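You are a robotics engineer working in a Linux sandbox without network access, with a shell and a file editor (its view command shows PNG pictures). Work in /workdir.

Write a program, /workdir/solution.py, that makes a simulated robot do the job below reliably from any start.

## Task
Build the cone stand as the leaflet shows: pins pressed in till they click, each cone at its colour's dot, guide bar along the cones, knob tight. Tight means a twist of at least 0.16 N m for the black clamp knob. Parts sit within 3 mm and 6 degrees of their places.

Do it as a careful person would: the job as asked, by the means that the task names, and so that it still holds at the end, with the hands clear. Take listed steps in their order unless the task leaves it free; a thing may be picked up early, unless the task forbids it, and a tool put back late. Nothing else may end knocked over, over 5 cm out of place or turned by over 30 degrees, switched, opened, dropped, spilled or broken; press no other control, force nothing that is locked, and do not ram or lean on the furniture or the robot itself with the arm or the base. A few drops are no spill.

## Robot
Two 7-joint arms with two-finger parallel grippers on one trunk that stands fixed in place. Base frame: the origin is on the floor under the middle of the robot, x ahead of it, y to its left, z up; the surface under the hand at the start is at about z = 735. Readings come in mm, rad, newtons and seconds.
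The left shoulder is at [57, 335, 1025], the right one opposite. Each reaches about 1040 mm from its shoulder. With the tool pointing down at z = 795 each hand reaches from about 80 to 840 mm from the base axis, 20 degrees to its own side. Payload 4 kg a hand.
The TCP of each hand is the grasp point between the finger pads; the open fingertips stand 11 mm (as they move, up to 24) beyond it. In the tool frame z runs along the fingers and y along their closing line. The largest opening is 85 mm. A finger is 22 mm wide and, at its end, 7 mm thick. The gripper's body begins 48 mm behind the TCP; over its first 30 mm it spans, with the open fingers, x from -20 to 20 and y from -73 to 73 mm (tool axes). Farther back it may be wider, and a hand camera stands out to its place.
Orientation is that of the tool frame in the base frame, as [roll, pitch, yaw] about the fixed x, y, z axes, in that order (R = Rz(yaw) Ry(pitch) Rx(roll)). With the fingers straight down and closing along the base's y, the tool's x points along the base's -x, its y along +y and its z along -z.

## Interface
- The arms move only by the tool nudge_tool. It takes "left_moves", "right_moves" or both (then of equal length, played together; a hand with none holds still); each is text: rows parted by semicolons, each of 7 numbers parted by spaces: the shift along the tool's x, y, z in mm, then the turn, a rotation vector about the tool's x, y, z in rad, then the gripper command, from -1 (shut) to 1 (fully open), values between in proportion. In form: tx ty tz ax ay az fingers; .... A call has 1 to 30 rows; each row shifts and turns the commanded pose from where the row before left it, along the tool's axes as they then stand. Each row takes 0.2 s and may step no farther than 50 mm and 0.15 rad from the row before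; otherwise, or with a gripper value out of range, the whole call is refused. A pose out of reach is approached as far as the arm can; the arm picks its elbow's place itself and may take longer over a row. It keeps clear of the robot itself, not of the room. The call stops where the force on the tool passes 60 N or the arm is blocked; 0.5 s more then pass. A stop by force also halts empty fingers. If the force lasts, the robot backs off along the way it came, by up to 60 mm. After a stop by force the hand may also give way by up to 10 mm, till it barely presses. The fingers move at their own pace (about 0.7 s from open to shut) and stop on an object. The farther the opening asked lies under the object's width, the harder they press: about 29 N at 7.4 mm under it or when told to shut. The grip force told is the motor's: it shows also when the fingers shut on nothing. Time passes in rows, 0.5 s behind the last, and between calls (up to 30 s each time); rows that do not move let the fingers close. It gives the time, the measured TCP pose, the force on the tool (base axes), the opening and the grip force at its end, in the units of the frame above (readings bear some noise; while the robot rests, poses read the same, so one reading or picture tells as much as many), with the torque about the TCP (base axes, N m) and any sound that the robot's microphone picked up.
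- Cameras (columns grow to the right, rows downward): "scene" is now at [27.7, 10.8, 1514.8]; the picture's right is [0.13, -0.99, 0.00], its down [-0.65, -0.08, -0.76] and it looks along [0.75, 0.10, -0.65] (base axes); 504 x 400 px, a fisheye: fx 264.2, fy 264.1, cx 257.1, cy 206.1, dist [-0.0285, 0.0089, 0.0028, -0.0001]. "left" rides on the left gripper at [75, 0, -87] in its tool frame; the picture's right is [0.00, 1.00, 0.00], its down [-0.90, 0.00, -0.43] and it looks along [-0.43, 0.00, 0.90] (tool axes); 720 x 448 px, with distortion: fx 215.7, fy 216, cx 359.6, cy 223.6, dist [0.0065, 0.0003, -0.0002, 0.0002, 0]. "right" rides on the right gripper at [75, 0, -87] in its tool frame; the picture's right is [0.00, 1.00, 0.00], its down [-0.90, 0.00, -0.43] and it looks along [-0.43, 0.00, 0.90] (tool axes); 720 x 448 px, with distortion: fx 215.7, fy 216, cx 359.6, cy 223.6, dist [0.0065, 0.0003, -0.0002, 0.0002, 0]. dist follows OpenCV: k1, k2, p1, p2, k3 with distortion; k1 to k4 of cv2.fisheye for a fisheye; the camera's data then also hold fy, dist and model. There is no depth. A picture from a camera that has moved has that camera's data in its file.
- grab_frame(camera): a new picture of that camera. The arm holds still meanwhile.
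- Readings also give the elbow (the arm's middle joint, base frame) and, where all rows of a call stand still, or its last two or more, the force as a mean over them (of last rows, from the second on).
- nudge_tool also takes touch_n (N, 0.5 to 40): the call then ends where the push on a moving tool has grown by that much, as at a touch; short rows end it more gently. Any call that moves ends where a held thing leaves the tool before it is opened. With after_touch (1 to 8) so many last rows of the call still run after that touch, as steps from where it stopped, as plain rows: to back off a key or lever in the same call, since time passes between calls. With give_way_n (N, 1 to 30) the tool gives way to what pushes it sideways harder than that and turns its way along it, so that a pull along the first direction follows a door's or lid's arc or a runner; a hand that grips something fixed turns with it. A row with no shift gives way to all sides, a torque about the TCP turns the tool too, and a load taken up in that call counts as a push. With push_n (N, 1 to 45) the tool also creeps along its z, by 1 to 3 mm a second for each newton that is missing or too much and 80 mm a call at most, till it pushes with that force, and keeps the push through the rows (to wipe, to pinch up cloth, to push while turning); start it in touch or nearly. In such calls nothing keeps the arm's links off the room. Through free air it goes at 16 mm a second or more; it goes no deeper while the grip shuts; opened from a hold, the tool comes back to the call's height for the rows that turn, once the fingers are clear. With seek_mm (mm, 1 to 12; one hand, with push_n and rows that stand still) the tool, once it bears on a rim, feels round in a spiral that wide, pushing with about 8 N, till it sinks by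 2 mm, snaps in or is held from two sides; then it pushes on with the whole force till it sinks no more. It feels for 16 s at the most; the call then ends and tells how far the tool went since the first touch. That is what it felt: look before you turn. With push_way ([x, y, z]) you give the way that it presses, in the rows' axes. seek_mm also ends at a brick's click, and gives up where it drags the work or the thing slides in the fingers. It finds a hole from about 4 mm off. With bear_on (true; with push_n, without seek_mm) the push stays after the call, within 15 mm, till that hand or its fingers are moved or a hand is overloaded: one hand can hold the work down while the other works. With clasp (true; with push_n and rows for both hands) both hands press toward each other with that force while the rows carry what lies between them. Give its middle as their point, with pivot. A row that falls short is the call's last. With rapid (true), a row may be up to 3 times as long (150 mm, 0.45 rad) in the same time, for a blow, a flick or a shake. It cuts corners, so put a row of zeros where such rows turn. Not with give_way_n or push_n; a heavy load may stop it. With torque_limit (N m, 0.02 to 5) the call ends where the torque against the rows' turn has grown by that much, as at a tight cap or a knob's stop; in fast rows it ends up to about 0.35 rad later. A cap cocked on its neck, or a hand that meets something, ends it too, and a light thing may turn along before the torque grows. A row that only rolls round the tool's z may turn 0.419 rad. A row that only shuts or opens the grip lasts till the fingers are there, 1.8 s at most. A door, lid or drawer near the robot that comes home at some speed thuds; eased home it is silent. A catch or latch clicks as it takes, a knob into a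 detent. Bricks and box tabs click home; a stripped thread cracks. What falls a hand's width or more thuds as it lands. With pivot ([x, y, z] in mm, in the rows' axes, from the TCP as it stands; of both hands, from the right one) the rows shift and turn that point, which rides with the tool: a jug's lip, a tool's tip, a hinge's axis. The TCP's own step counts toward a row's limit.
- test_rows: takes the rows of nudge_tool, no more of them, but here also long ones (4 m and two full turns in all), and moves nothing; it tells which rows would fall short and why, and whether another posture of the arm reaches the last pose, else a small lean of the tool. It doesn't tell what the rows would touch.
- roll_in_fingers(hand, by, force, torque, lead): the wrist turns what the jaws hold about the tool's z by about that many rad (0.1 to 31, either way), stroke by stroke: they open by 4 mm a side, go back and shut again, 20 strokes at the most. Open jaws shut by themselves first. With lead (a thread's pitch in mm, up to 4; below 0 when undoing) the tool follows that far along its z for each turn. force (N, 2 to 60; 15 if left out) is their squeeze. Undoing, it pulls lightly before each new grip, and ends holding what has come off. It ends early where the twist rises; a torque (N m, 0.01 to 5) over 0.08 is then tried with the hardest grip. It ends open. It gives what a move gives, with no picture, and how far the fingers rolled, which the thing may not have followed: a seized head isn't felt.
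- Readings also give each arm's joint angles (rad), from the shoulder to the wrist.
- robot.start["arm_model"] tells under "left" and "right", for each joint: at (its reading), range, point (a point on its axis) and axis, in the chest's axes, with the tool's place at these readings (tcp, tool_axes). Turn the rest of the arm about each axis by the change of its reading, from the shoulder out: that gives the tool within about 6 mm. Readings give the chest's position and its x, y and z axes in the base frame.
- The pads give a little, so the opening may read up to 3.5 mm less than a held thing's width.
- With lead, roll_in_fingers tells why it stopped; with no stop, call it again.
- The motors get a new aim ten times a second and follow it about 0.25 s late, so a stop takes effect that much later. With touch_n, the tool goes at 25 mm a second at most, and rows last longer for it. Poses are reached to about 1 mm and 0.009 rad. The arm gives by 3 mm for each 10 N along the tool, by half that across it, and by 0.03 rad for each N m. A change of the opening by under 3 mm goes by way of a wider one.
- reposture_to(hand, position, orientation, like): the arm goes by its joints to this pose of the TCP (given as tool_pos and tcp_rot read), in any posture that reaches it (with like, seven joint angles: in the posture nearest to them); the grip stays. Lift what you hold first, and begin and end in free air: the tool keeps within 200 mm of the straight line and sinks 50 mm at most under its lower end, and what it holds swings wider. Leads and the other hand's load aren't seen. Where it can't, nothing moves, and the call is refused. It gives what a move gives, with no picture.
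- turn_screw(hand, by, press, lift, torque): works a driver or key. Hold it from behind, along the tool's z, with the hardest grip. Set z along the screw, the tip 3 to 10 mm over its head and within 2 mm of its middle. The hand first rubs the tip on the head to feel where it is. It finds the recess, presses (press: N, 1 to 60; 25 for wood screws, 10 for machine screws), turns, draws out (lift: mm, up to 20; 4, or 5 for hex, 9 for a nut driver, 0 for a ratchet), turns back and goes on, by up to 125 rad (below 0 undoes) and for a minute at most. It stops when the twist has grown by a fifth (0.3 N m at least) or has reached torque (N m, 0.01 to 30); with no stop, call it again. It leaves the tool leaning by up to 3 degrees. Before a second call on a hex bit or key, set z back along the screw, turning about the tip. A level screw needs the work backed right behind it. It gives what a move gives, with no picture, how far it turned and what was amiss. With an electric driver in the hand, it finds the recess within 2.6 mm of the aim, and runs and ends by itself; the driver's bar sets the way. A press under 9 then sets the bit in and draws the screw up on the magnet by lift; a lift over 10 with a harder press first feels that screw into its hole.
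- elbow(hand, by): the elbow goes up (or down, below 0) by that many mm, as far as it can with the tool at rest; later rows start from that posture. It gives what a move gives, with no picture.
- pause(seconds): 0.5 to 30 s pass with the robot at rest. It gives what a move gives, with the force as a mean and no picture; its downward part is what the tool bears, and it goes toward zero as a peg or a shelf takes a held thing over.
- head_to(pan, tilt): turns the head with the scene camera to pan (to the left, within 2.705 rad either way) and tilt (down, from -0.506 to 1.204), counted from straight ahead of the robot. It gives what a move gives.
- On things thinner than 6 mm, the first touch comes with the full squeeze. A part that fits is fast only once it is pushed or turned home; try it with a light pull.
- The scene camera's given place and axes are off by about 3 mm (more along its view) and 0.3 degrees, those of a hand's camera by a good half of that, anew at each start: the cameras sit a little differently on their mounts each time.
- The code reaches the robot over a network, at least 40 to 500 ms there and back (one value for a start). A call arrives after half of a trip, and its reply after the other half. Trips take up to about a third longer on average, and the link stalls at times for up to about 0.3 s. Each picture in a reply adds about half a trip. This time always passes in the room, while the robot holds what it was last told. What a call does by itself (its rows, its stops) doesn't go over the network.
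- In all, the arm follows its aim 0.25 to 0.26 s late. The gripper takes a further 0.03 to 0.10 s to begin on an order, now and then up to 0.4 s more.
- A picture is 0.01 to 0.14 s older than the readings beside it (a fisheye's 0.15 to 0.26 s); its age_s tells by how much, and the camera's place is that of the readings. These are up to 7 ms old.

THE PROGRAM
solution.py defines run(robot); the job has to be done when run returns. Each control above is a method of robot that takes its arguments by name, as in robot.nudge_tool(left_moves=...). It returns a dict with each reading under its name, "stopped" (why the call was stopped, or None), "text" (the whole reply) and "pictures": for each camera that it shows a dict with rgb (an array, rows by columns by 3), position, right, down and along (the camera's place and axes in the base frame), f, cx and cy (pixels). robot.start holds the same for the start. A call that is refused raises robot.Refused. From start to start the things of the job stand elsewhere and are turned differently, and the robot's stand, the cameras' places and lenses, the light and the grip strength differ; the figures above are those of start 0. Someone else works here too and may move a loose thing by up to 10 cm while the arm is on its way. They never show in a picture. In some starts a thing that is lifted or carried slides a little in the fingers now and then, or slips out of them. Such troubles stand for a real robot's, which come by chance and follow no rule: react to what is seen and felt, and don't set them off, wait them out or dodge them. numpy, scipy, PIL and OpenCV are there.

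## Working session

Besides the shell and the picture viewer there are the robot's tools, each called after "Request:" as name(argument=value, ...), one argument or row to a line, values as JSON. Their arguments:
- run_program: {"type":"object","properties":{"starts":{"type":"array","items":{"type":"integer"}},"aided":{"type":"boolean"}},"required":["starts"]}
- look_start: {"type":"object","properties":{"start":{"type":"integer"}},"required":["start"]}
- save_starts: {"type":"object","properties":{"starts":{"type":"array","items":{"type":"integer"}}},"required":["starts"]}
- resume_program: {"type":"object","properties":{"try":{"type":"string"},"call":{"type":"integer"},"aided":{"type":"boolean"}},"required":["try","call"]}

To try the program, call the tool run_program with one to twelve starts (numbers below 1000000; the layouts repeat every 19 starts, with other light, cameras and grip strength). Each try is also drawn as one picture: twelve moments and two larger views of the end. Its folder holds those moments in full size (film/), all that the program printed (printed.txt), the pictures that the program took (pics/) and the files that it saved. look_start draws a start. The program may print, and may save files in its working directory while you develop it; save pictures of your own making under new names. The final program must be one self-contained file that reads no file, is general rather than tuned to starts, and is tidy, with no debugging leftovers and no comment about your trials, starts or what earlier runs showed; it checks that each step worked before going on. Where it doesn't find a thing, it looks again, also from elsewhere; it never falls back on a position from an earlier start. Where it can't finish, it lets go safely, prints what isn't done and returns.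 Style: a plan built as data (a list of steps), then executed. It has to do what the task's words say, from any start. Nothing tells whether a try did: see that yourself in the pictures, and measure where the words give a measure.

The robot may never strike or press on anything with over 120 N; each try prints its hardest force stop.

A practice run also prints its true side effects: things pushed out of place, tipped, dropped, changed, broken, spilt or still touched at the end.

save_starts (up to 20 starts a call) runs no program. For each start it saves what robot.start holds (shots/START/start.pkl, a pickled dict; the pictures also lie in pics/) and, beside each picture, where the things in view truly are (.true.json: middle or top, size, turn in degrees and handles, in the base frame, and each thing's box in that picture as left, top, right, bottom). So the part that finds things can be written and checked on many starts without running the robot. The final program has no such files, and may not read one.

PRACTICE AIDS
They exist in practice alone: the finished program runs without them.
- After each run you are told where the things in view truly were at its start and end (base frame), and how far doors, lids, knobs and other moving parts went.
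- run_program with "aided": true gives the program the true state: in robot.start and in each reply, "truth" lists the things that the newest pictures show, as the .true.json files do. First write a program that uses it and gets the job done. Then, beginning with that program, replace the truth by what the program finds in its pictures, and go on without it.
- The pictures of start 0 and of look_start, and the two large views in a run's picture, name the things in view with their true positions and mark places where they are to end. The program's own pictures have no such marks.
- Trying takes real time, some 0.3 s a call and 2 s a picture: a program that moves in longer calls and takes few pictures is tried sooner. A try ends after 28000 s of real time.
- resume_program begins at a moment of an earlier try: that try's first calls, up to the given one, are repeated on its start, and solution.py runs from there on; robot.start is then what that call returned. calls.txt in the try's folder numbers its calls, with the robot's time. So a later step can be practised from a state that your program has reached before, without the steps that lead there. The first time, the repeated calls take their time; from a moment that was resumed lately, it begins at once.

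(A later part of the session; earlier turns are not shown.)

```bash
cd /workdir; cat src/c_vision.py
```

```text
# ---------------------------------------------------------------- pictures


def sample(image, pixels):
    """The image between its pixels; zero outside."""
    shape = pixels.shape[:-1] + image.shape[2:]
    if not pixels.size:
        return np.zeros(shape, image.dtype)
    grid = pixels.reshape(pixels.shape[0], -1, 2).astype(np.float32)
    return cv2.remap(image, grid, None, cv2.INTER_LINEAR).reshape(shape)


def edge_field(image, floor):
    """For each pixel, cos and sin of twice the angle of the edge's normal, faded where it is weak."""
    gx = cv2.Scharr(image, cv2.CV_32F, 1, 0, scale=1 / 32)
    gy = cv2.Scharr(image, cv2.CV_32F, 0, 1, scale=1 / 32)
    add = np.ones((1, 3))
    xx, yy, xy = (cv2.transform(a * b, add) for a, b in ((gx, gx), (gy, gy), (gx, gy)))
    return np.dstack([xx - yy, 2 * xy]) / (xx + yy + floor ** 2)[..., None]


def doubled(normals):
    c, s = normals[..., 0], normals[..., 1]
    return np.stack([c * c - s * s, 2 * c * s], axis=-1)


def given_pose(picture):
    pose = shift(*picture["position"])
    axes = np.column_stack([picture[axis] for axis in ("right", "down", "along")])
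    pose[:3, :3] = Rotation.from_matrix(axes).as_matrix()
    return pose


class Camera:
    """How a hand camera really sits, compared with what its pictures say."""

    def __init__(self, picture, tcp):
        self.offset = tcp - (given_pose(picture) @ inv(CAMERA_MOUNT))[:3, 3]
        self.error = np.eye(4)


class View:
    """One picture of a hand camera."""

    def __init__(self, picture, camera, opening):
        self.camera = camera
        self.given = shift(*camera.offset) @ given_pose(picture)
        self.tool = self.given @ inv(CAMERA_MOUNT)
        self.focal = np.array([picture["f"], picture.get("fy", picture["f"])])
        self.centre = np.array([picture["cx"], picture["cy"]])
        self.distortion = [float(k) for k in picture.get("dist", [0] * 5)]
        self.rgb = np.ascontiguousarray(picture["rgb"], np.uint8)
        self.clear = np.zeros(self.rgb.shape[:2], np.uint8)
        self.clear[3:-3, 3:-3] = 255
        for x0, x1, outline in gripper_prisms(opening):
            self.cover(apply(self.tool, [(x, *yz) for x in (x0, x1 - 1.5) for yz in outline]))

    @property
    def pose(self):
        return self.given @ self.camera.error

    @property
    def eye(self):
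        return self.pose[:3, 3]

    def project(self, points):
        q = apply(inv(self.pose).astype(points.dtype), points)
        depth = np.maximum(q[..., 2], 1)
        x, y = np.clip(q[..., 0] / depth, -4, 4), np.clip(q[..., 1] / depth, -4, 4)
        k1, k2, p1, p2, k3 = self.distortion
        r = x * x + y * y
        gain = 1 + r * (k1 + r * (k2 + r * k3)) + 2 * p1 * y + 2 * p2 * x
        return np.stack([x * gain + p2 * r, y * gain + p1 * r], axis=-1) * self.focal + self.centre

    def cover(self, points):
        """Leave out the part of the picture that these points span."""
        hull = cv2.convexHull(np.rint(self.project(points)).astype(np.int32))
        cv2.fillConvexPoly(self.clear, hull, 0)
        cv2.polylines(self.clear, [hull], True, 0, 4)

    def shows(self, pixels):
        return sample(self.clear, pixels) == 255

    def unhidden(self, points, others):
        """Which points have none of the other things between them and the camera."""
        free = np.ones(len(points), bool)
        rays = points[:, None] + unit(self.eye - points)[:, None] * np.arange(3, 280, 6)[:, None]
        for other in others:
            near = norm(rays[:, ::4] - other.middle, axis=2).min(axis=1) < other.shape.radius + 12
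            if near.any():
                free[near] &= other.distance(rays[near]).min(axis=1) > 0.3
        return free

    def outline(self, shape, pose, others=()):
        """The points and directions of a shape's lines that show here, and their share of all."""
        points, ways = shape.outline(pose, self.eye)
        seen = self.shows(self.project(points))
        if seen.any():
            seen[seen] = self.unhidden(points[seen], others)
        return points[seen], ways[seen], seen.sum() / max(len(seen), 1)

    def across(self, points, ways):
        """The pixels of line points, and the lines' normals in the picture."""
        pixels = self.project(points)
        return pixels, unit(self.project(points + 0.2 * ways) - pixels)[..., ::-1] * (1, -1)

    def agreement(self, points, ways):
        """For each line point, from -1 to 1, how well an edge of the picture runs along it."""
        pixels, normals = self.across(points, ways)
        return (sample(filtered(self)[1], pixels) * doubled(normals)).sum(axis=-1)

    def edges_near(self, points, ways, reach):
        """For each line point: pixels to the nearest clear edge, a weight, and pixels per mm of shift."""
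        pixels, normals = self.across(points, ways)
        slopes = np.column_stack([((self.project(points + 0.1 * axis) - pixels) * normals).sum(axis=1)
                                  for axis in (X, Y, Z)]) / 0.1
        span = np.clip(reach * np.median(norm(slopes, axis=1)), 1.5, 25)
        steps = np.arange(-np.ceil(span) - 1, np.ceil(span) + 1.1, 0.5)
        track = pixels[:, None] + normals[:, None] * steps[:, None]
        along = normals[:, None, ::-1] * (1, -1)
        profile = sum(np.exp(sample(filtered(self)[0], track + k * along)) for k in (-1, 0, 1))
        profile /= profile.mean(axis=1, keepdims=True)
        rise = norm(profile[:, 2:] - profile[:, :-2], axis=2)
        before, here, after = rise[:, :-2], rise[:, 1:-1], rise[:, 2:]
        merit = (here >= before) * (here > after) * np.sqrt(here) * np.exp(-(steps[2:-2] / span) ** 2)
        best = np.arange(len(points)), merit.argmax(axis=1)
        before, here, after = before[best], here[best], after[best]
        between = np.clip(0.25 * (after - before) / (2 * here - before - after + 1e-9), -0.25, 0.25)
        weights = (merit[best] > 0) * here ** 2 / (here ** 2 + 0.05 ** 2)
        return steps[2:-2][best[1]] + between, weights, slopes


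@lru_cache(maxsize=16)
def filtered(view):
    """A view's smoothed log picture and its edge field."""
    image = np.log(cv2.GaussianBlur(view.rgb.astype(np.float32), (0, 0), 0.7) + 25)
    return image, edge_field(image, 0.035)


def has_colour(rgb, colour, saturation=None):
    """Which pixels have the colour of that thread."""
    hsv = cv2.cvtColor(np.float32(rgb).reshape(-1, 1, 3), cv2.COLOR_RGB2HSV).reshape(np.shape(rgb))
    hue, spread = HUES[colour]
    least = saturation or (0.58 if colour in ("red", "yellow") else 0.3)
    return (abs(wrapped(hsv[..., 0] - hue, 360)) < spread) & (hsv[..., 1] > least) & (hsv[..., 2] > 25)


# ---------------------------------------------------------------- fitting outlines


def freedom(shifts=(), turns=()):
    """The motions that a fit may make, each of about the size that is expected."""
    return np.array([[*v, 0, 0, 0] for v in shifts] + [[0, 0, 0, *v] for v in turns], float).T


SLIDING = freedom([10 * X, 10 * Y], [0.2 * Z])
SHIFTING = freedom([10 * X, 10 * Y, 6 * Z])
SOCKETED = freedom([1.5 * X, 1.5 * Y], [0.02 * Z])
SWAYING = freedom([0.2 * X, 0.2 * Y], [0.01 * X, 0.01 * Y, 0.03 * Z])
FREE = freedom([10 * X, 10 * Y, 6 * Z], [0.2 * X, 0.2 * Y, 0.2 * Z])


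def motion(vector):
    return shift(*vector[:3]) @ turn(vector[3:])


def robust_step(slopes, offsets, weights, made, scale):
    """Least squares that plays down stray edges and keeps the sum of all steps near zero."""
    step = np.zeros(len(made))
    for width in (4 * scale, 2 * scale, scale, scale):
        weighted = slopes.T * (weights / (1 + ((offsets - slopes @ step) / width) ** 2) ** 2)
        step = np.linalg.solve(weighted @ slopes + np.eye(len(made)), weighted @ offsets - made)
    return step


def fit(shape, pose, views, moves, others=(), reaches=(5, 3, 2, 1), pivot=None):
    """The pose near the given one in which the shape's lines lie on the pictures' edges."""
    pivot = shape.middle if pivot is None else pivot
    made = np.zeros(moves.shape[1])
    for reach in reaches:
        centre, rows = apply(pose, pivot), []
        for view in views:
            points, ways, _ = view.outline(shape, pose, others)
            if len(points) >= 6:
                offsets, weights, slopes = view.edges_near(points, ways, reach)
                slopes = np.hstack([slopes, np.cross(points - centre, slopes)]) @ moves
                rows.append((slopes, offsets, weights))
        if not rows:
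            break
        step = robust_step(*map(np.concatenate, zip(*rows)), made, 0.6 + 0.25 * reach)
        made += step
        pose = about(centre, motion(moves @ step)) @ pose
    return pose


def calibrate(camera, shape, pose, views, others):
    """Set the camera's mounting error from views of one level thing; gives that thing's pose."""
    play = freedom(2 * np.eye(3), 0.004 * np.eye(3))
    made = np.zeros(9)
    for reach in (7, 5, 4, 3, 2, 1, 1):
        centre, rows = apply(pose, shape.middle), []
        for view in views:
            points, ways, _ = view.outline(shape, pose, others)
            if len(points) >= 6:
                offsets, weights, slopes = view.edges_near(points, ways, reach)
                axes = view.pose[:3, :3]
                of_thing = np.hstack([slopes, np.cross(points - centre, slopes)]) @ SLIDING
                of_camera = -np.hstack([slopes @ axes, np.cross(points - view.eye, slopes) @ axes]) @ play
                rows.append((np.hstack([of_thing, of_camera]), offsets, weights))
        step = robust_step(*map(np.concatenate, zip(*rows)), made, 0.5 * reach)
        made += step
        pose = about(centre, motion(SLIDING @ step[:3])) @ pose
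        camera.error = camera.error @ motion(play @ step[3:])
    return pose


def match(shape, pose, views, others=()):
    """How well the pictures show the shape in that pose: near 1 if it is there, near 0 if not."""
    votes = [np.zeros(8)]
    for view in views:
        points, ways, _ = view.outline(shape, pose, others)
        if len(points):
            votes.append(view.agreement(points, ways))
    return float(np.concatenate(votes).mean())


def closeness(shape, pose, views, others=()):
    """A finer measure than the match, to choose among poses that all fit roughly."""
    votes = [np.zeros(8)]
    for view in views:
        points, ways, _ = view.outline(shape, pose, others)
        if len(points):
            offsets, weights, _ = view.edges_near(points, ways, 1)
            votes.append(weights / (1 + (offsets / 0.7) ** 2))
    return float(np.concatenate(votes).mean())


def held_pose(thing, view):
    """The pose of a part between the fingers: as before, unless it has plainly slid or swung."""
    shape, pivot = thing.shape, Z * thing.kind.hold
    x, y, z = view.tool[:3, :3].T
    slid = [shift(*way * unit(y * y[2] - Z)) @ thing.pose for way in np.arange(-6, 22, 1.5)]
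    swung = [fit(shape, about(apply(pose, pivot), turn(swing * y)) @ pose, [view],
                 freedom([4 * x, y, 4 * z], [0.1 * y]), (), (4, 3, 2, 1, 1), pivot)
             for pose in slid[::4] for swing in (-0.5, -0.25, 0, 0.25, 0.5)]
    scores = [(match(shape, pose, [view]) - handicap, pose)
              for handicap, poses in ((0, [thing.pose]), (0.12, slid), (0.28, swung)) for pose in poses]
    best = max(scores, key=itemgetter(0))[1]
    return thing.pose if alike(best, thing.pose, 2, 3 * DEG) else best


def best_views(views, shape, pose):
    """The views that show most of a shape, from nearest; more of them if it is very small or large."""
    count = 6 if shape.radius < 20 else 4 if shape.radius < 200 else 8
    points, middle = apply(pose, shape.points), apply(pose, shape.middle)
    worth = {view: view.shows(view.project(points)).mean() / norm(view.eye - middle) for view in views}
    return sorted((view for view in views if worth[view] > 0), key=worth.get, reverse=True)[:count]


def tone_factor(kind, pose, views, others):
    """1 if the inside of the outline is as dark, as light or as coloured as the part; else less."""
    if not kind.tone or kind.tone == "metal" and tilt(pose) < 45 * DEG:
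        return 1.0
    skin = kind.shape.middle + 0.7 * (kind.shape.points - kind.shape.middle)
    skin, inside, around = apply(pose, skin), [], []
    halo = apply(pose, kind.shape.middle) + ring(kind.shape.radius + 15, 0)[:, :3]
    for view in views:
        for points, colours in ((skin, inside), (halo, around)):
            pixels = view.project(points)
            colours.extend(sample(view.rgb, pixels)[view.shows(pixels) & view.unhidden(points, others)])
    if not inside or not around:
        return 0.0
    if kind.tone in HUES:
        return float(has_colour(np.array(inside), kind.tone).mean() > 0.3)
    colour = np.median(inside, axis=0)
    contrast = colour.mean() / np.median(around, axis=0).mean()
    grey = np.ptp(colour) < 0.36 * colour.max() + 4
    fits = {"dark": contrast < (0.85 if grey else 0.55), "light": grey and contrast > 0.75, "metal": grey}
    return 1.0 if fits[kind.tone] else 0.55


class Search:
    """Proposes poses for a part from several views of one stretch of the table."""

    def __init__(self, views, low, high, cell=2.0):
        self.views, self.low, self.cell = views, np.array(low[:2], float), cell
        self.grid = np.stack(np.meshgrid(np.arange(low[0], high[0], cell),
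                                         np.arange(low[1], high[1], cell), [0.0]), -1)[:, :, 0]
        self.levels = {}

    def from_above(self, z):
        """For each view, where it shows the level plane at z, and how much that counts."""
        plane = np.float32(self.grid + Z * z)
        for view in self.views:
            pixels = view.project(plane)
            ray = plane - np.float32(view.eye)
            steepness = ray[..., 2] ** 2 / (ray * ray).sum(axis=2)
            yield view, pixels, view.shows(pixels) * steepness ** 2

    def level(self, z):
        """The edges on which the views agree at that height."""
        if z not in self.levels:
            total, weights = 0, 0.15
            for view, pixels, weight in self.from_above(z):
                total += edge_field(sample(filtered(view)[0], pixels), 0.04) * weight[..., None]
                weights += weight
            self.levels[z] = cv2.split(cv2.GaussianBlur(total / weights[..., None], (0, 0), 0.7))
        return self.levels[z]

    def peaks(self, score, count, apart):
        size = 2 * int(apart / self.cell) + 1
        rows, columns = np.nonzero((score == cv2.dilate(score, np.ones((size, size)))) & (score > 0))
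        order = np.argsort(-score[rows, columns])[:count]
        return list(zip(rows[order], columns[order]))

    def by_outline(self, shape, poses, count, allowed):
        """The best places for a shape that has one of the given poses but for a level shift."""
        height, width = self.grid.shape[:2]
        best, which = np.zeros((height, width), np.float32), np.zeros((height, width), int)
        for index, pose in enumerate(poses):
            points, ways = shape.outline(pose, apply(pose, shape.middle) + 2000 * Z)
            level = abs(ways[:, 2]) < 0.7
            points, normals = points[level], doubled(unit(ways[level, 1::-1] * (1, -1)))
            score = np.zeros_like(best)
            for point, normal in zip(points, normals):
                i, j = np.rint(point[1::-1] / self.cell).astype(int)
                if abs(i) < height and abs(j) < width:
                    target = score[max(-i, 0):height - max(i, 0), max(-j, 0):width - max(j, 0)]
                    for part, factor in zip(self.level(4 * round(point[2] / 4)), normal):
                        source = part[max(i, 0):height + min(i, 0), max(j, 0):width + min(j, 0)]
                        cv2.scaleAdd(source, factor / len(points), target, target)
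            which[score > best] = index
            np.maximum(best, score, best)
        return [shift(*self.grid[at]) @ poses[which[at]]
                for at in self.peaks(best * allowed, count, 7)]

    def by_colour(self, colour, z, count, allowed):
        """Points at that height where the views agree on a patch of the colour."""
        total, weights = 0, 0.15
        for view, pixels, weight in self.from_above(z):
            total += has_colour(sample(view.rgb, pixels), colour) * np.sqrt(weight)
            weights += np.sqrt(weight)
        score = cv2.GaussianBlur(np.float32(total / weights) ** 2, (0, 0), 15 / self.cell)
        return [self.grid[at] + Z * z for at in self.peaks((score - 0.1) * allowed, count, 40)]


def resting(kind, degrees, floor, step=None):
    """Poses of a part that rests with that tilt on a level floor, its middle over the origin."""
    pose = turn(X * degrees * DEG) @ shift(*-kind.shape.middle)
    pose = shift(z=floor - apply(pose, kind.shape.points)[:, 2].min()) @ pose
    sides = kind.sides if degrees % 180 == 0 else 1
    if sides == 0:
        return [pose]
    step = step or min(12 * DEG, 4 / kind.shape.radius)
    return [turn(Z * angle) @ pose for angle in np.arange(0, 2 * np.pi / sides, step)]
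```

```bash
cd /workdir; cat src/d_scene.py
```

```text
# ---------------------------------------------------------------- the scene

CONTENTS = (["base", "mat", "leaflet", "rack", "holder", "lower mast", "upper mast", "bar"]
            + 4 * ["pin"] + [colour + " cone" for colour in HUES]
            + 4 * ["pad"] + 4 * ["insert"] + ["knob"])
CERTAIN, SEEN, GONE = 0.55, 0.4, 0.2    # grades of the match between an outline and the pictures
TABLE_AREA = (120, -850), (1100, 850)
SIDE_ROOM = 178.0        # the hands go no farther past the mat's right end, where a wall is near
TRUNK_FRONT = 115.0


class Scene:
    """What stands where on the table."""

    def __init__(self):
        self.things = [Thing(name) for name in CONTENTS]
        self.base, self.mat, self.leaflet, self.rack, self.holder = self.things[:5]

    def named(self, name):
        return [thing for thing in self.things if thing.name == name]

    def others(self, *these):
        """The things of known place that stand up from the table, but for these."""
        return [thing for thing in self.things if thing.known and thing not in (self.mat, *these)]

    def off_mat(self, points):
        """How far points lie outside the mat's edge; below zero inside it."""
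        q = apply(inv(self.mat.pose), points)
        return np.maximum(abs(q[..., 0]) - MAT_LENGTH / 2, abs(q[..., 1]) - MAT_WIDTH / 2)

    def floor(self, points):
        """The height of the table, the mat or the base at these points."""
        q = apply(inv(self.base.pose), points) * (1, 1, 0) + Z
        return np.where(self.base.shape.distance(q) < 0, self.base.pose[2, 3] + self.base.shape.height,
                        TABLE_Z + MAT_HEIGHT * (self.off_mat(points) < 0))

    def gap(self, points, ignored=()):
        """The least distance from the points to any thing, up to 40. Flat, fixed things count as floor."""
        low, high, gaps = points.min(axis=0) - 40, points.max(axis=0) + 40, [40.0]
        for thing in self.others(*ignored):
            span = apply(thing.pose, thing.shape.points)
            least, most = span.min(axis=0), span.max(axis=0)
            if np.all(most > low) and np.all(least < high):
                flat = thing.name in ("base", "pad", "bar") and not thing.loose
                near = points[np.all((points > least - 40) & (points < most + (40, 40, 1 if flat else 40)), axis=1)]
                gaps.append(thing.distance(near).min(initial=40))
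        return min(gaps)

    def overlaps(self, thing, pose):
        core = apply(pose, thing.shape.middle + 0.6 * (thing.shape.points - thing.shape.middle))
        return thing.loose and self.gap(core, [thing]) < -1

    def covering(self, thing, pose):
        """The loose things that keep a part from being lifted from that pose, or lowered to it."""
        swept = np.vstack([apply(pose, thing.shape.points) + Z * rise for rise in (8, 16, 30)])
        room = -4 if pose is thing.pose else 1
        return [other for other in self.others(thing) if other.loose and other.distance(swept).min() < room]

    def bounds(self):
        """The least x and y that a hand may reach."""
        side = self.mat.pose[1, 3] - MAT_LENGTH / 2 - SIDE_ROOM if self.mat.known else -np.inf
        return np.array([TRUNK_FRONT, side])

    def in_bounds(self, points):
        return bool(np.all(points[:, :2] > self.bounds()))

    def free_spots(self, thing, count):
        """Places on the mat with room to put a thing down, roomy and central ones first."""
        spots = apply(self.mat.pose, list(product(range(-380, 381, 20), range(-130, 131, 20), [MAT_HEIGHT])))
        room = np.min([other.distance(spots + 8 * Z) for other in self.others(thing)], axis=0)
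        worth = np.minimum(room - thing.shape.radius, 45) - 0.05 * abs(spots[:, 1] - self.mat.pose[1, 3] / 2)
        chosen = []
        for spot in spots[np.argsort(-worth)]:
            if len(chosen) < count and all(norm(spot - other) > 130 for other in chosen):
                chosen.append(spot)
        return chosen

    def vacant(self, points, z, thing):
        """Which places at that height are open for the middle of a thing."""
        points = points * (1, 1, 0) + Z * z
        free = np.ones(points.shape[:-1], bool)
        if self.mat.known:
            free &= self.off_mat(points) < 300
        if self.leaflet.known:
            q = apply(inv(self.leaflet.pose), points)
            free &= (abs(q[..., 0]) > 210) | (q[..., 1] < -8)
        for other in self.others(thing, self.leaflet):
            if tilt(other.pose) < 30 * DEG or other.name == thing.name:
                free &= other.distance(points) > 3
        return free

    def proposals(self, thing, search):
        """Poses in which the search takes the thing to be possible."""
        kind, mat_top = thing.kind, TABLE_Z + MAT_HEIGHT
        if thing is self.mat:
            poses = [pose for pose in resting(kind, 0, TABLE_Z) if abs(pose[0, 0]) < 0.25]
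            return search.by_outline(kind.shape, poses, 3, True)
        if thing is self.leaflet:
            poses = [shift(z=TABLE_Z + 4) @ turn(Z * angle * DEG) @ turn(X * -LEAFLET_LEAN)
                     for angle in range(-116, -63, 2)]
            behind_mat = search.grid[..., 0] > self.mat.pose[0, 3] + MAT_WIDTH / 2 + 10
            return search.by_outline(kind.shape, poses, 16, behind_mat)
        if kind.tone in HUES:
            vacant = self.vacant(search.grid, mat_top + 26, thing)
            return [shift(*point[:2]) @ pose
                    for degrees, height in ((0, 65), (10, 65), (94, 35))
                    for point in search.by_colour(kind.tone, TABLE_Z + height, 2, vacant)
                    for pose in resting(kind, degrees, self.floor(point), (30 if degrees > 45 else 90) * DEG)]
        lies = [(mat_top, degrees) for degrees in kind.rests]
        if thing.loose and thing.pose is not None:
            lies += [(mat_top + 20, degrees) for degrees in kind.rests]
            lies += [(mat_top, degrees) for degrees in (55, 72) if kind.rests == (90,)]
        found = [pose for floor, degrees in lies
                 for pose in search.by_outline(kind.shape, resting(kind, degrees, floor), 12,
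                                               self.vacant(search.grid, floor + 6, thing))]
        return found + [pose @ turn(Z * np.pi) for pose in found if kind.sides == 1]

    def settled(self, thing, pose):
        """The nearest pose in which the thing rests on the floor, or leans on the edge of a step."""
        shape, middle = thing.shape, apply(pose, thing.shape.middle)
        excess = min((tilt(pose) - degrees * DEG for degrees in thing.kind.rests), key=abs)
        on_base = self.floor(middle) > TABLE_Z + MAT_HEIGHT
        if abs(excess) < 4 * DEG or on_base or np.ptp(self.floor(apply(pose, shape.points))) == 0:
            pose = about(middle, turn(unit(np.cross(pose[:3, 2], Z)) * excess)) @ pose
        points = apply(pose, shape.points)
        return shift(z=(self.floor(points) - points[:, 2]).max()) @ pose

    def sunk(self, thing, pose):
        """How deep a thing's middle part would be in the floor."""
        middle = apply(pose, thing.shape.middle)
        return max(self.floor(middle) - thing.shape.distance(thing.shape.middle) - middle[2], 0)

    def score(self, thing, pose, views):
        """How well the views bear out a thing in that pose, with what stands in it."""
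        others = self.others(thing)
        scores = [match(KINDS[name].shape, pose @ place, views, others)
                  * tone_factor(KINDS[name], pose @ place, views, others)
                  for name, place in [(thing.name, np.eye(4))] + STOCK.get(thing.name, [])]
        share = max((view.outline(thing.shape, pose, others)[2] for view in views), default=0)
        return (scores[0] + np.mean(scores)) / 2 * (min(share / 0.6, 1) if thing.loose else 1)

    def judge(self, thing, pose, views):
        """The pose fitted to the views, and its score. A part that rests on the floor is likelier."""
        shape, others = thing.shape, self.others(thing)
        views = best_views(views, shape, pose)
        pose = fit(shape, pose, views, SLIDING, others, (12, 8, 5) if shape.radius > 50 else (6, 4))
        results = []
        if thing.loose:
            pose = fit(shape, pose, views, FREE, others)
            results.append((pose, self.score(thing, pose, views) - max(0.12, 0.05 * self.sunk(thing, pose))))
            pose = self.settled(thing, pose)
        pose = fit(shape, pose, views, SLIDING, others, (3, 1.5, 1))
        return max(results + [(pose, self.score(thing, pose, views))], key=itemgetter(1))

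    def polished(self, thing, result, views):
        """A loose thing's pose and score, after trying whether it is tilted otherwise than it seemed."""
        shape, others, pose = thing.shape, self.others(thing), result[0]
        views = best_views(views, shape, pose)
        if len(views) < 2:
            return result
        tilts = [turn(size * turn(Z * way * DEG)[:3, 0]) for size in (0.2, 0.5, 1) for way in range(0, 360, 60)]
        flipped = pose @ about(shape.middle, turn(X * np.pi))
        starts = [about(apply(start, Z * thing.kind.hold), change) @ start
                  for start in ([pose] if result[1] > CERTAIN else [pose, flipped]) for change in tilts]
        if abs(pose[2, 2]) < 0.7:
            starts += [flipped @ shift(z=z) for z in (-5, 0, 5)]
        results = [self.judge(thing, fit(shape, start, views, SHIFTING, others, (4, 2)), views) for start in starts]
        results = [result] + [other for other in results if not self.overlaps(thing, other[0])]
        return max(results, key=lambda other: other[1] + 0.5 * closeness(shape, other[0], views, others))

    def note(self, thing, pose, views, socketed=False):
        """Record where a thing is, and with it what it carries."""
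        if thing is self.base:
            for part in self.things:
                if part.seat is not None:
                    part.pose = pose @ inv(thing.pose) @ part.pose
        thing.pose, thing.views = pose, best_views(views, thing.shape, pose)
        thing.known, thing.socketed = True, socketed
        for name, place in STOCK.get(thing.name, []):
            part = next(part for part in self.named(name) if not part.known)
            part.sockets.append(pose @ place)
            self.note(part, pose @ place, views, socketed=True)

    def in_socket(self, thing, socket, views, least):
        """Whether a part is to be seen in that socket."""
        views, others = best_views(views, thing.shape, socket), self.others(thing)
        pose = fit(thing.shape, socket, views, SOCKETED, others, (3, 2, 1))
        taken = any(other.name == thing.name and apart(other.pose, socket)[0] < 10 for other in others)
        if taken or self.score(thing, pose, views) < least:
            return False
        self.note(thing, pose, views, socketed=True)
        return True

    def candidates(self, thing, search):
        """The likely poses of a thing with their scores: the best first, and one for each place."""
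        poses = self.proposals(thing, search) + [thing.pose] * (thing.pose is not None)
        results, chosen = [self.judge(thing, pose, search.views) for pose in poses], []
        for pose, score in sorted(results, key=itemgetter(1), reverse=True):
            new = all(norm(apply(pose - other, thing.shape.middle)) > 25 for other, _ in chosen)
            if new and score > GONE and not self.overlaps(thing, pose):
                chosen.append((pose, score))
        return chosen

    def find(self, thing, search, least=SEEN):
        """Look for a thing in the search's views; says whether it was found."""
        if any(self.in_socket(thing, socket, search.views, SEEN - 0.05) for socket in thing.sockets):
            return True
        results = self.candidates(thing, search)
        if thing.loose:
            results = [self.polished(thing, result, search.views) for result in results[:2]]
        pose, score = max(results, key=itemgetter(1), default=(None, 0))
        if score >= least:
            self.note(thing, pose, search.views)
        return score >= least

    def missing_in(self, view, thing):
        """Whether the view plainly shows the thing's place, and the thing not in it."""
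        others = self.others(thing)
        return (norm(view.eye - thing.middle) < 330 and view.outline(thing.shape, thing.pose, others)[2] > 0.7
                and match(thing.shape, thing.pose, [view], others) < GONE)

    def confirm(self, thing, view):
        """Refine a loose thing's pose with a new view; says whether the thing is there."""
        thing.known = False
        if thing.socketed:
            return self.in_socket(thing, thing.pose, [view], GONE)
        (both, _), (alone, score) = (self.polished(thing, self.judge(thing, thing.pose, views), views)
                                     for views in ([view] + thing.views, [view]))
        margin = 0.08 + 0.2 * min(angle_between(both[:3, 2], alone[:3, 2]), 1)    # one view may mirror a tilt
        ends = [view.project(apply(pose, [0 * Z, thing.shape.height * Z])) for pose in (both, alone)]
        same = norm(ends[0] - ends[1], axis=1).max() < 4 and score > SEEN - 0.08
        if same or self.score(thing, both, [view]) > max(score - margin, SEEN - 0.08):
            self.note(thing, both, [view] + thing.views)
        elif score > SEEN:
            self.note(thing, alone, [view])
        return thing.known

    def mast_top(self):
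        """The uppermost part that stands in the middle of the base."""
        parts = [part for part in self.things if part.seat is not None and part.seat[0, 3] == 0]
        return max(parts, key=lambda part: part.seat[2, 3], default=None)

    def confirm_base(self, view):
        """Refine the poses of the base and of its mast, which has play; says whether the base is there."""
        base, others = self.base, self.others(self.base)
        if view.outline(base.shape, base.pose, others)[2] > 0.15 and norm(view.eye - base.middle) < 420:
            pose = fit(base.shape, base.pose, [view], freedom([X, Y], [0.01 * Z]), others)
            if match(base.shape, pose, [view], others) < CERTAIN:
                base.known = False
                return False
            self.note(base, pose, [view])
            top = self.mast_top()
            if top:
                top.pose = fit(top.shape, top.pose, [view], SWAYING, self.others(top), pivot=-Z * top.seat[2, 3])
        return True

    def target(self, seat):
        """The pose in the room of a seat on the base or on its mast."""
        goal, top = self.base.pose @ seat, self.mast_top()
        if top is None or seat[0, 3] != 0:
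            return goal
        return shift(*apply(top.pose - self.base.pose @ top.seat, Z * top.shape.height)[:2]) @ goal

    def confirm_seated(self, thing, seat, views):
        """Fit a part that has been let go at its seat; says whether it sits there."""
        thing.seat = None
        goal, others = self.target(seat), self.others(thing)
        there = fit(thing.shape, goal, views, SOCKETED, others, (3, 2, 1))
        elsewhere = max((fit(thing.shape, pose, views, FREE, others) for pose in (goal, thing.pose)),
                        key=lambda pose: match(thing.shape, pose, views, others))
        score, rival = (match(thing.shape, pose, views, others) for pose in (there, elsewhere))
        likeliest = score > rival - 0.12 or thing.kind.threaded
        if likeliest and score > GONE + 0.05 and alike(there, goal, 3.5, 6 * DEG):
            thing.pose, thing.known, thing.seat = there, True, seat
        else:
            thing.pose, thing.known = elsewhere, rival > SEEN
        return thing.seat is not None

    def bar_error(self, bar, view):
        """By what angle the bar is turned from its place, and how far its middle is off."""
        goal, others = self.base.pose @ bar.seat, self.others(bar)
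        poses = [fit(bar.shape, goal @ turn(Z * angle * DEG), [view], SLIDING, others) for angle in range(-12, 13, 3)]
        bar.pose = max(poses, key=lambda pose: match(bar.shape, pose, [view], others))
        if match(bar.shape, bar.pose, [view], others) < SEEN:
            raise Trouble("the bar is not to be seen on the mast")
        return heading(inv(goal) @ bar.pose), apart(goal, bar.pose)[0]

    def dot_places(self, views):
        """For each colour, where along the base its dot is."""
        tints = np.zeros((len(PIN_PLACES), 3))
        for (index, x), view in product(enumerate(PIN_PLACES), views):
            dot, plain = (view.project(apply(self.base.pose, ring(3, 20, x, y)[:, :3]))
                          for y in (DOT_OFFSET, DOT_OFFSET + 15))
            if view.shows(dot).all() and view.shows(plain).all():
                tint = np.log((sample(view.rgb, dot) + 9.0) / (sample(view.rgb, plain) + 9.0)).mean(axis=0)
                tints[index] += tint - tint.mean()
        hues = np.arctan2(np.sqrt(3) * (tints[:, 1] - tints[:, 2]), 3 * tints[:, 0])
        order = max(permutations(HUES), key=lambda names: np.cos(hues - [HUES[n][0] * DEG for n in names]).sum())
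        return dict(zip(order, PIN_PLACES))
```

```bash
cd /workdir; cat src/e_arm.py
```

```text
# ---------------------------------------------------------------- the arms

DOWN = turn(Y * np.pi)
SHOULDER = np.array([57.0, -335.0, 1025.0])    # the right one; the left arm is its mirror image
UPPER_ARM, FOREARM, HAND = 421.0, 314.0, 309.5
SHORTEST_SPAN, LONGEST_SPAN = 262.0, 724.0     # from shoulder to wrist
JOINT_LIMITS = np.array([1.9, 2.1, 0.1, 2.5, 1.6, 1.95, 2.93])
TOUCH, STUCK = 4.5, 8.0                        # forces that end a move down and a move up
STUD_LOAD = 0.65                               # half the weight of the silver mast with the bar
MOST_DOUBT = 22.0                              # a part that has slid farther is gripped anew


class Arm:
    """One arm, kept with its elbow up, and what its hand holds."""

    def __init__(self, robot, side):
        self.robot, self.side, self.reply = robot, side, robot.start
        self.sign = 1 if side == "left" else -1
        self.mirror = np.diag([1.0, -self.sign, 1.0, 1.0])
        self.shoulder = apply(self.mirror, SHOULDER)
        self.aim = self.pose
        self.opening = FULL_OPENING
        self.camera = Camera(robot.start["pictures"][side], self.aim[:3, 3])
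        self.held, self.grip = None, None    # a thing, and its pose in the tool frame
        self.width = 0.0                     # of that thing, where it is gripped
        self.doubt = 0.0                     # how far it seems to have slid
        self.retreat = None                  # the pose in free air from which it came down
        self.errand = self.aim               # the pose to which it was last sent
        self.barred = []                     # errands that ended in trouble
        self.sounds = ""

    def reading(self, name):
        return self.reply[f"{self.side}_{name}"]

    @property
    def pose(self):
        pose = shift(*self.reading("tool_pos"))
        pose[:3, :3] = Rotation.from_euler("xyz", self.reading("tcp_rot")).as_matrix()
        return pose

    def heard_click(self):
        return "snap" in self.sounds or "click" in self.sounds

    def body(self):
        """Points on the hand and on what it holds, in the tool frame."""
        if self.held is None:
            return gripper_points(round(self.opening))
        return np.vstack([gripper_points(round(self.held.kind.width)),
                          apply(self.grip, self.held.shape.points)])

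    def span(self, pose):
        return norm(apply(pose, -HAND * Z) - self.shoulder)

    def posture(self, pose):
        """The joint angles for a pose, or None if it is out of reach."""
        span = self.span(pose)
        if not SHORTEST_SPAN <= span <= LONGEST_SPAN:
            return None
        pose = self.mirror @ pose @ self.mirror
        x, y, z = apply(pose, -HAND * Z) - SHOULDER
        swing = np.arctan2(y, x)
        bend = np.arccos((span ** 2 - UPPER_ARM ** 2 - FOREARM ** 2) / (2 * UPPER_ARM * FOREARM))
        lean = np.arccos(z / span) - np.arctan2(FOREARM * np.sin(bend), UPPER_ARM + FOREARM * np.cos(bend))
        wrist = turn(Y * -(lean + bend)) @ turn(Z * -swing) @ pose
        twist = wrapped(np.arctan2(wrist[1, 2], wrist[0, 2]), np.pi)
        wrist = turn(Z * -twist) @ wrist
        flex = np.arctan2(wrist[0, 2], wrist[2, 2])
        roll = wrapped(np.pi - heading(turn(Y * -flex) @ wrist))
        joints = np.array([swing, lean, 0, bend, -twist, flex, roll])
        return joints if np.all(abs(joints) < JOINT_LIMITS) else None

    def pose_at(self, joints):
        swing, lean, _, bend, twist, flex, roll = joints
        pose = (shift(*SHOULDER) @ turn(Z * swing) @ turn(Y * lean) @ shift(z=UPPER_ARM)
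                @ turn(Y * bend) @ shift(z=FOREARM) @ turn(Z * -twist)
                @ turn(Y * flex) @ shift(z=HAND) @ turn(Z * (np.pi - roll)))
        return self.mirror @ pose @ self.mirror

    def within_reach(self, pose):
        """The pose, moved level toward the shoulder or away from it as far as the arm needs."""
        way = apply(pose, -HAND * Z) - self.shoulder
        span = np.clip(norm(way), SHORTEST_SPAN + 1, LONGEST_SPAN - 1)
        level = way * (1, 1, 0)
        return shift(*unit(level) * (np.sqrt(max(span ** 2 - way[2] ** 2, 0)) - norm(level))) @ pose

    def call(self, control, **arguments):
        """Run one of the robot's controls; gives why it stopped early, or None."""
        try:
            self.reply = getattr(self.robot, control)(**arguments)
        except self.robot.Refused as refusal:
            raise Trouble(f"the robot refused a move: {refusal}") from refusal
        self.sounds += str(self.reply.get("heard") or "")
        return self.reply["stopped"]

    def arrived(self, goal, stopped):
        """Take stock after a move: where the hand is, and whether it still holds its part."""
        short = not stopped and not alike(self.pose, goal, 7 + norm(self.reading("force")), 3 * DEG)
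        self.aim = self.pose if stopped or short else goal
        if self.held and ("left the tool" in (stopped or "") or not self.firm()):
            self.rows(np.zeros((5, 6)))
            if not self.firm():
                self.note_slip()
        if short:
            raise Trouble(f"the {self.side} arm fell short")

    def firm(self):
        return self.gripping() and self.reading("width") > self.width - 3.3

    def note_slip(self):
        """The fingers have closed farther: the part is gone, or hangs by its narrow end."""
        thing, kind = self.held, self.held.kind
        if self.gripping():
            self.grip = self.grip @ shift(z=kind.hold - kind.shape.height)
            self.width, self.doubt = self.reading("width"), np.inf
            raise Trouble(f"the {thing.name} has slid to its end in the {self.side} hand")
        self.held, thing.pose, thing.known = None, self.pose @ self.grip, False
        raise Trouble(f"the {thing.name} slipped out of the {self.side} hand")

    def gripping(self):
        return self.reading("width") > 3 and self.reading("grasp_force") > 3

    def rows(self, rows, **options):
        fingers = 2 * self.opening / FULL_OPENING - 1
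        text = "; ".join(" ".join(f"{value:.4f}" for value in (*row, fingers)) for row in rows)
        return self.call("nudge_tool", **{f"{self.side}_moves": text}, **options)

    def slide(self, *ways, step=4.0, touch=TOUCH):
        """Move along straight lines, till the push grows by `touch`; says whether it did."""
        rows = []
        for way in ways:
            count = int(np.clip(np.ceil(norm(way) / step), 1, 26))
            rows += [[*(way @ self.aim[:3, :3] / count), 0, 0, 0]] * count
        stopped = self.rows(rows, touch_n=touch)
        self.arrived(shift(*sum(ways)) @ self.aim, stopped)
        return bool(stopped)

    def jump(self, goal):
        """Move through free air: by the joints or, where the robot finds no such way, straight."""
        joints = self.posture(goal)
        if joints is None or alike(self.aim, goal, 12, 6 * DEG):
            joints = self.reading("joint angles")
        try:
            stopped = self.call("reposture_to", hand=self.side, position=goal[:3, 3].tolist(),
                                orientation=Rotation.from_matrix(goal[:3, :3]).as_euler("xyz").tolist(),
                                like=[float(angle) for angle in joints])
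        except Trouble:
            if apart(self.aim, goal)[1] > DEG:
                raise
            stopped = self.slide((goal - self.aim)[:3, 3], touch=STUCK) and "it met something"
        self.arrived(goal, stopped)
        if stopped:
            raise Trouble(f"the {self.side} hand was stopped: {stopped}")

    def spread(self, opening):
        """Open or shut the fingers."""
        if opening != self.opening:
            self.opening = opening
            self.rows(np.zeros((2, 6)))

    def take(self, thing):
        """Shut the fingers on a thing; they centre it and square it up."""
        kind, opening, seen = thing.kind, self.opening, inv(self.pose) @ thing.pose
        self.spread(0)
        if not self.gripping() or abs(self.reading("width") - kind.width) > 3 + 0.08 * kind.width:
            self.spread(opening)
            raise Trouble(f"the fingers didn't get hold of the {thing.name}")
        x, _, z = apply(seen, Z * kind.hold)
        self.grip = shift(x, 0, z) @ turn(Y * np.arctan2(seen[0, 2], seen[2, 2])) @ shift(z=-kind.hold)
        self.held, self.width, self.doubt = thing, self.reading("width"), 0.0
        thing.socketed, thing.views = False, []

    def check_grip(self, view):
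        """See how the held part lies in the fingers."""
        pose = held_pose(self.held, view)
        self.doubt += apart(pose, self.held.pose)[0]
        if self.doubt < MOST_DOUBT:
            self.held.pose, self.grip = pose, inv(view.tool) @ pose

    def load(self):
        """The weight that hangs on the hand, as the mean of many noisy readings."""
        weights = []
        for _ in range(16):
            self.call("pause", seconds=0.5)
            weights.append(-self.reading("force")[2])
        return np.mean(weights)

    def thread_took(self):
        """Try a light pull: a thread that has taken lifts its stud along, which is then set down again."""
        took = self.slide(5 * Z) or self.load() > STUD_LOAD
        if took:
            self.slide(-15 * Z)
        return took

    def ease_off(self):
        if norm(self.reading("force")) > 3:
            self.jump(shift(z=0.2) @ self.pose)

    def release(self, opening):
        self.ease_off()
        thing, self.held = self.held, None
        thing.pose = self.pose @ self.grip
        self.spread(opening)

    def back_off(self):
        """Go straight back to the free air from which the hand came down; a part that is stuck stays."""
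        if self.retreat is not None and self.slide((self.retreat - self.aim)[:3, 3], step=5, touch=STUCK):
            if self.held:
                self.release(self.held.kind.width + PLAY)
            self.slide((self.retreat - self.aim)[:3, 3], step=5, touch=2 * STUCK)
            self.retreat = None
            raise Trouble(f"something held the {self.side} hand back")
        self.retreat = None

    def screw(self, twist):
        """Roll what lies between the fingers till it takes that twist; says whether it did."""
        stopped = None
        for _ in range(6):
            stopped = stopped or self.call("roll_in_fingers", hand=self.side, by=31, force=15, torque=twist, lead=1)
        self.aim, self.opening = self.pose, self.reading("width")
        return "torque asked for" in (stopped or "")

    def look(self):
        picture = self.robot.grab_frame(camera=self.side)["pictures"][self.side]
        view = View(picture, self.camera, min(self.reading("width"), FULL_OPENING))
        if self.held:
            self.held.pose = view.tool @ self.grip
        return view
```

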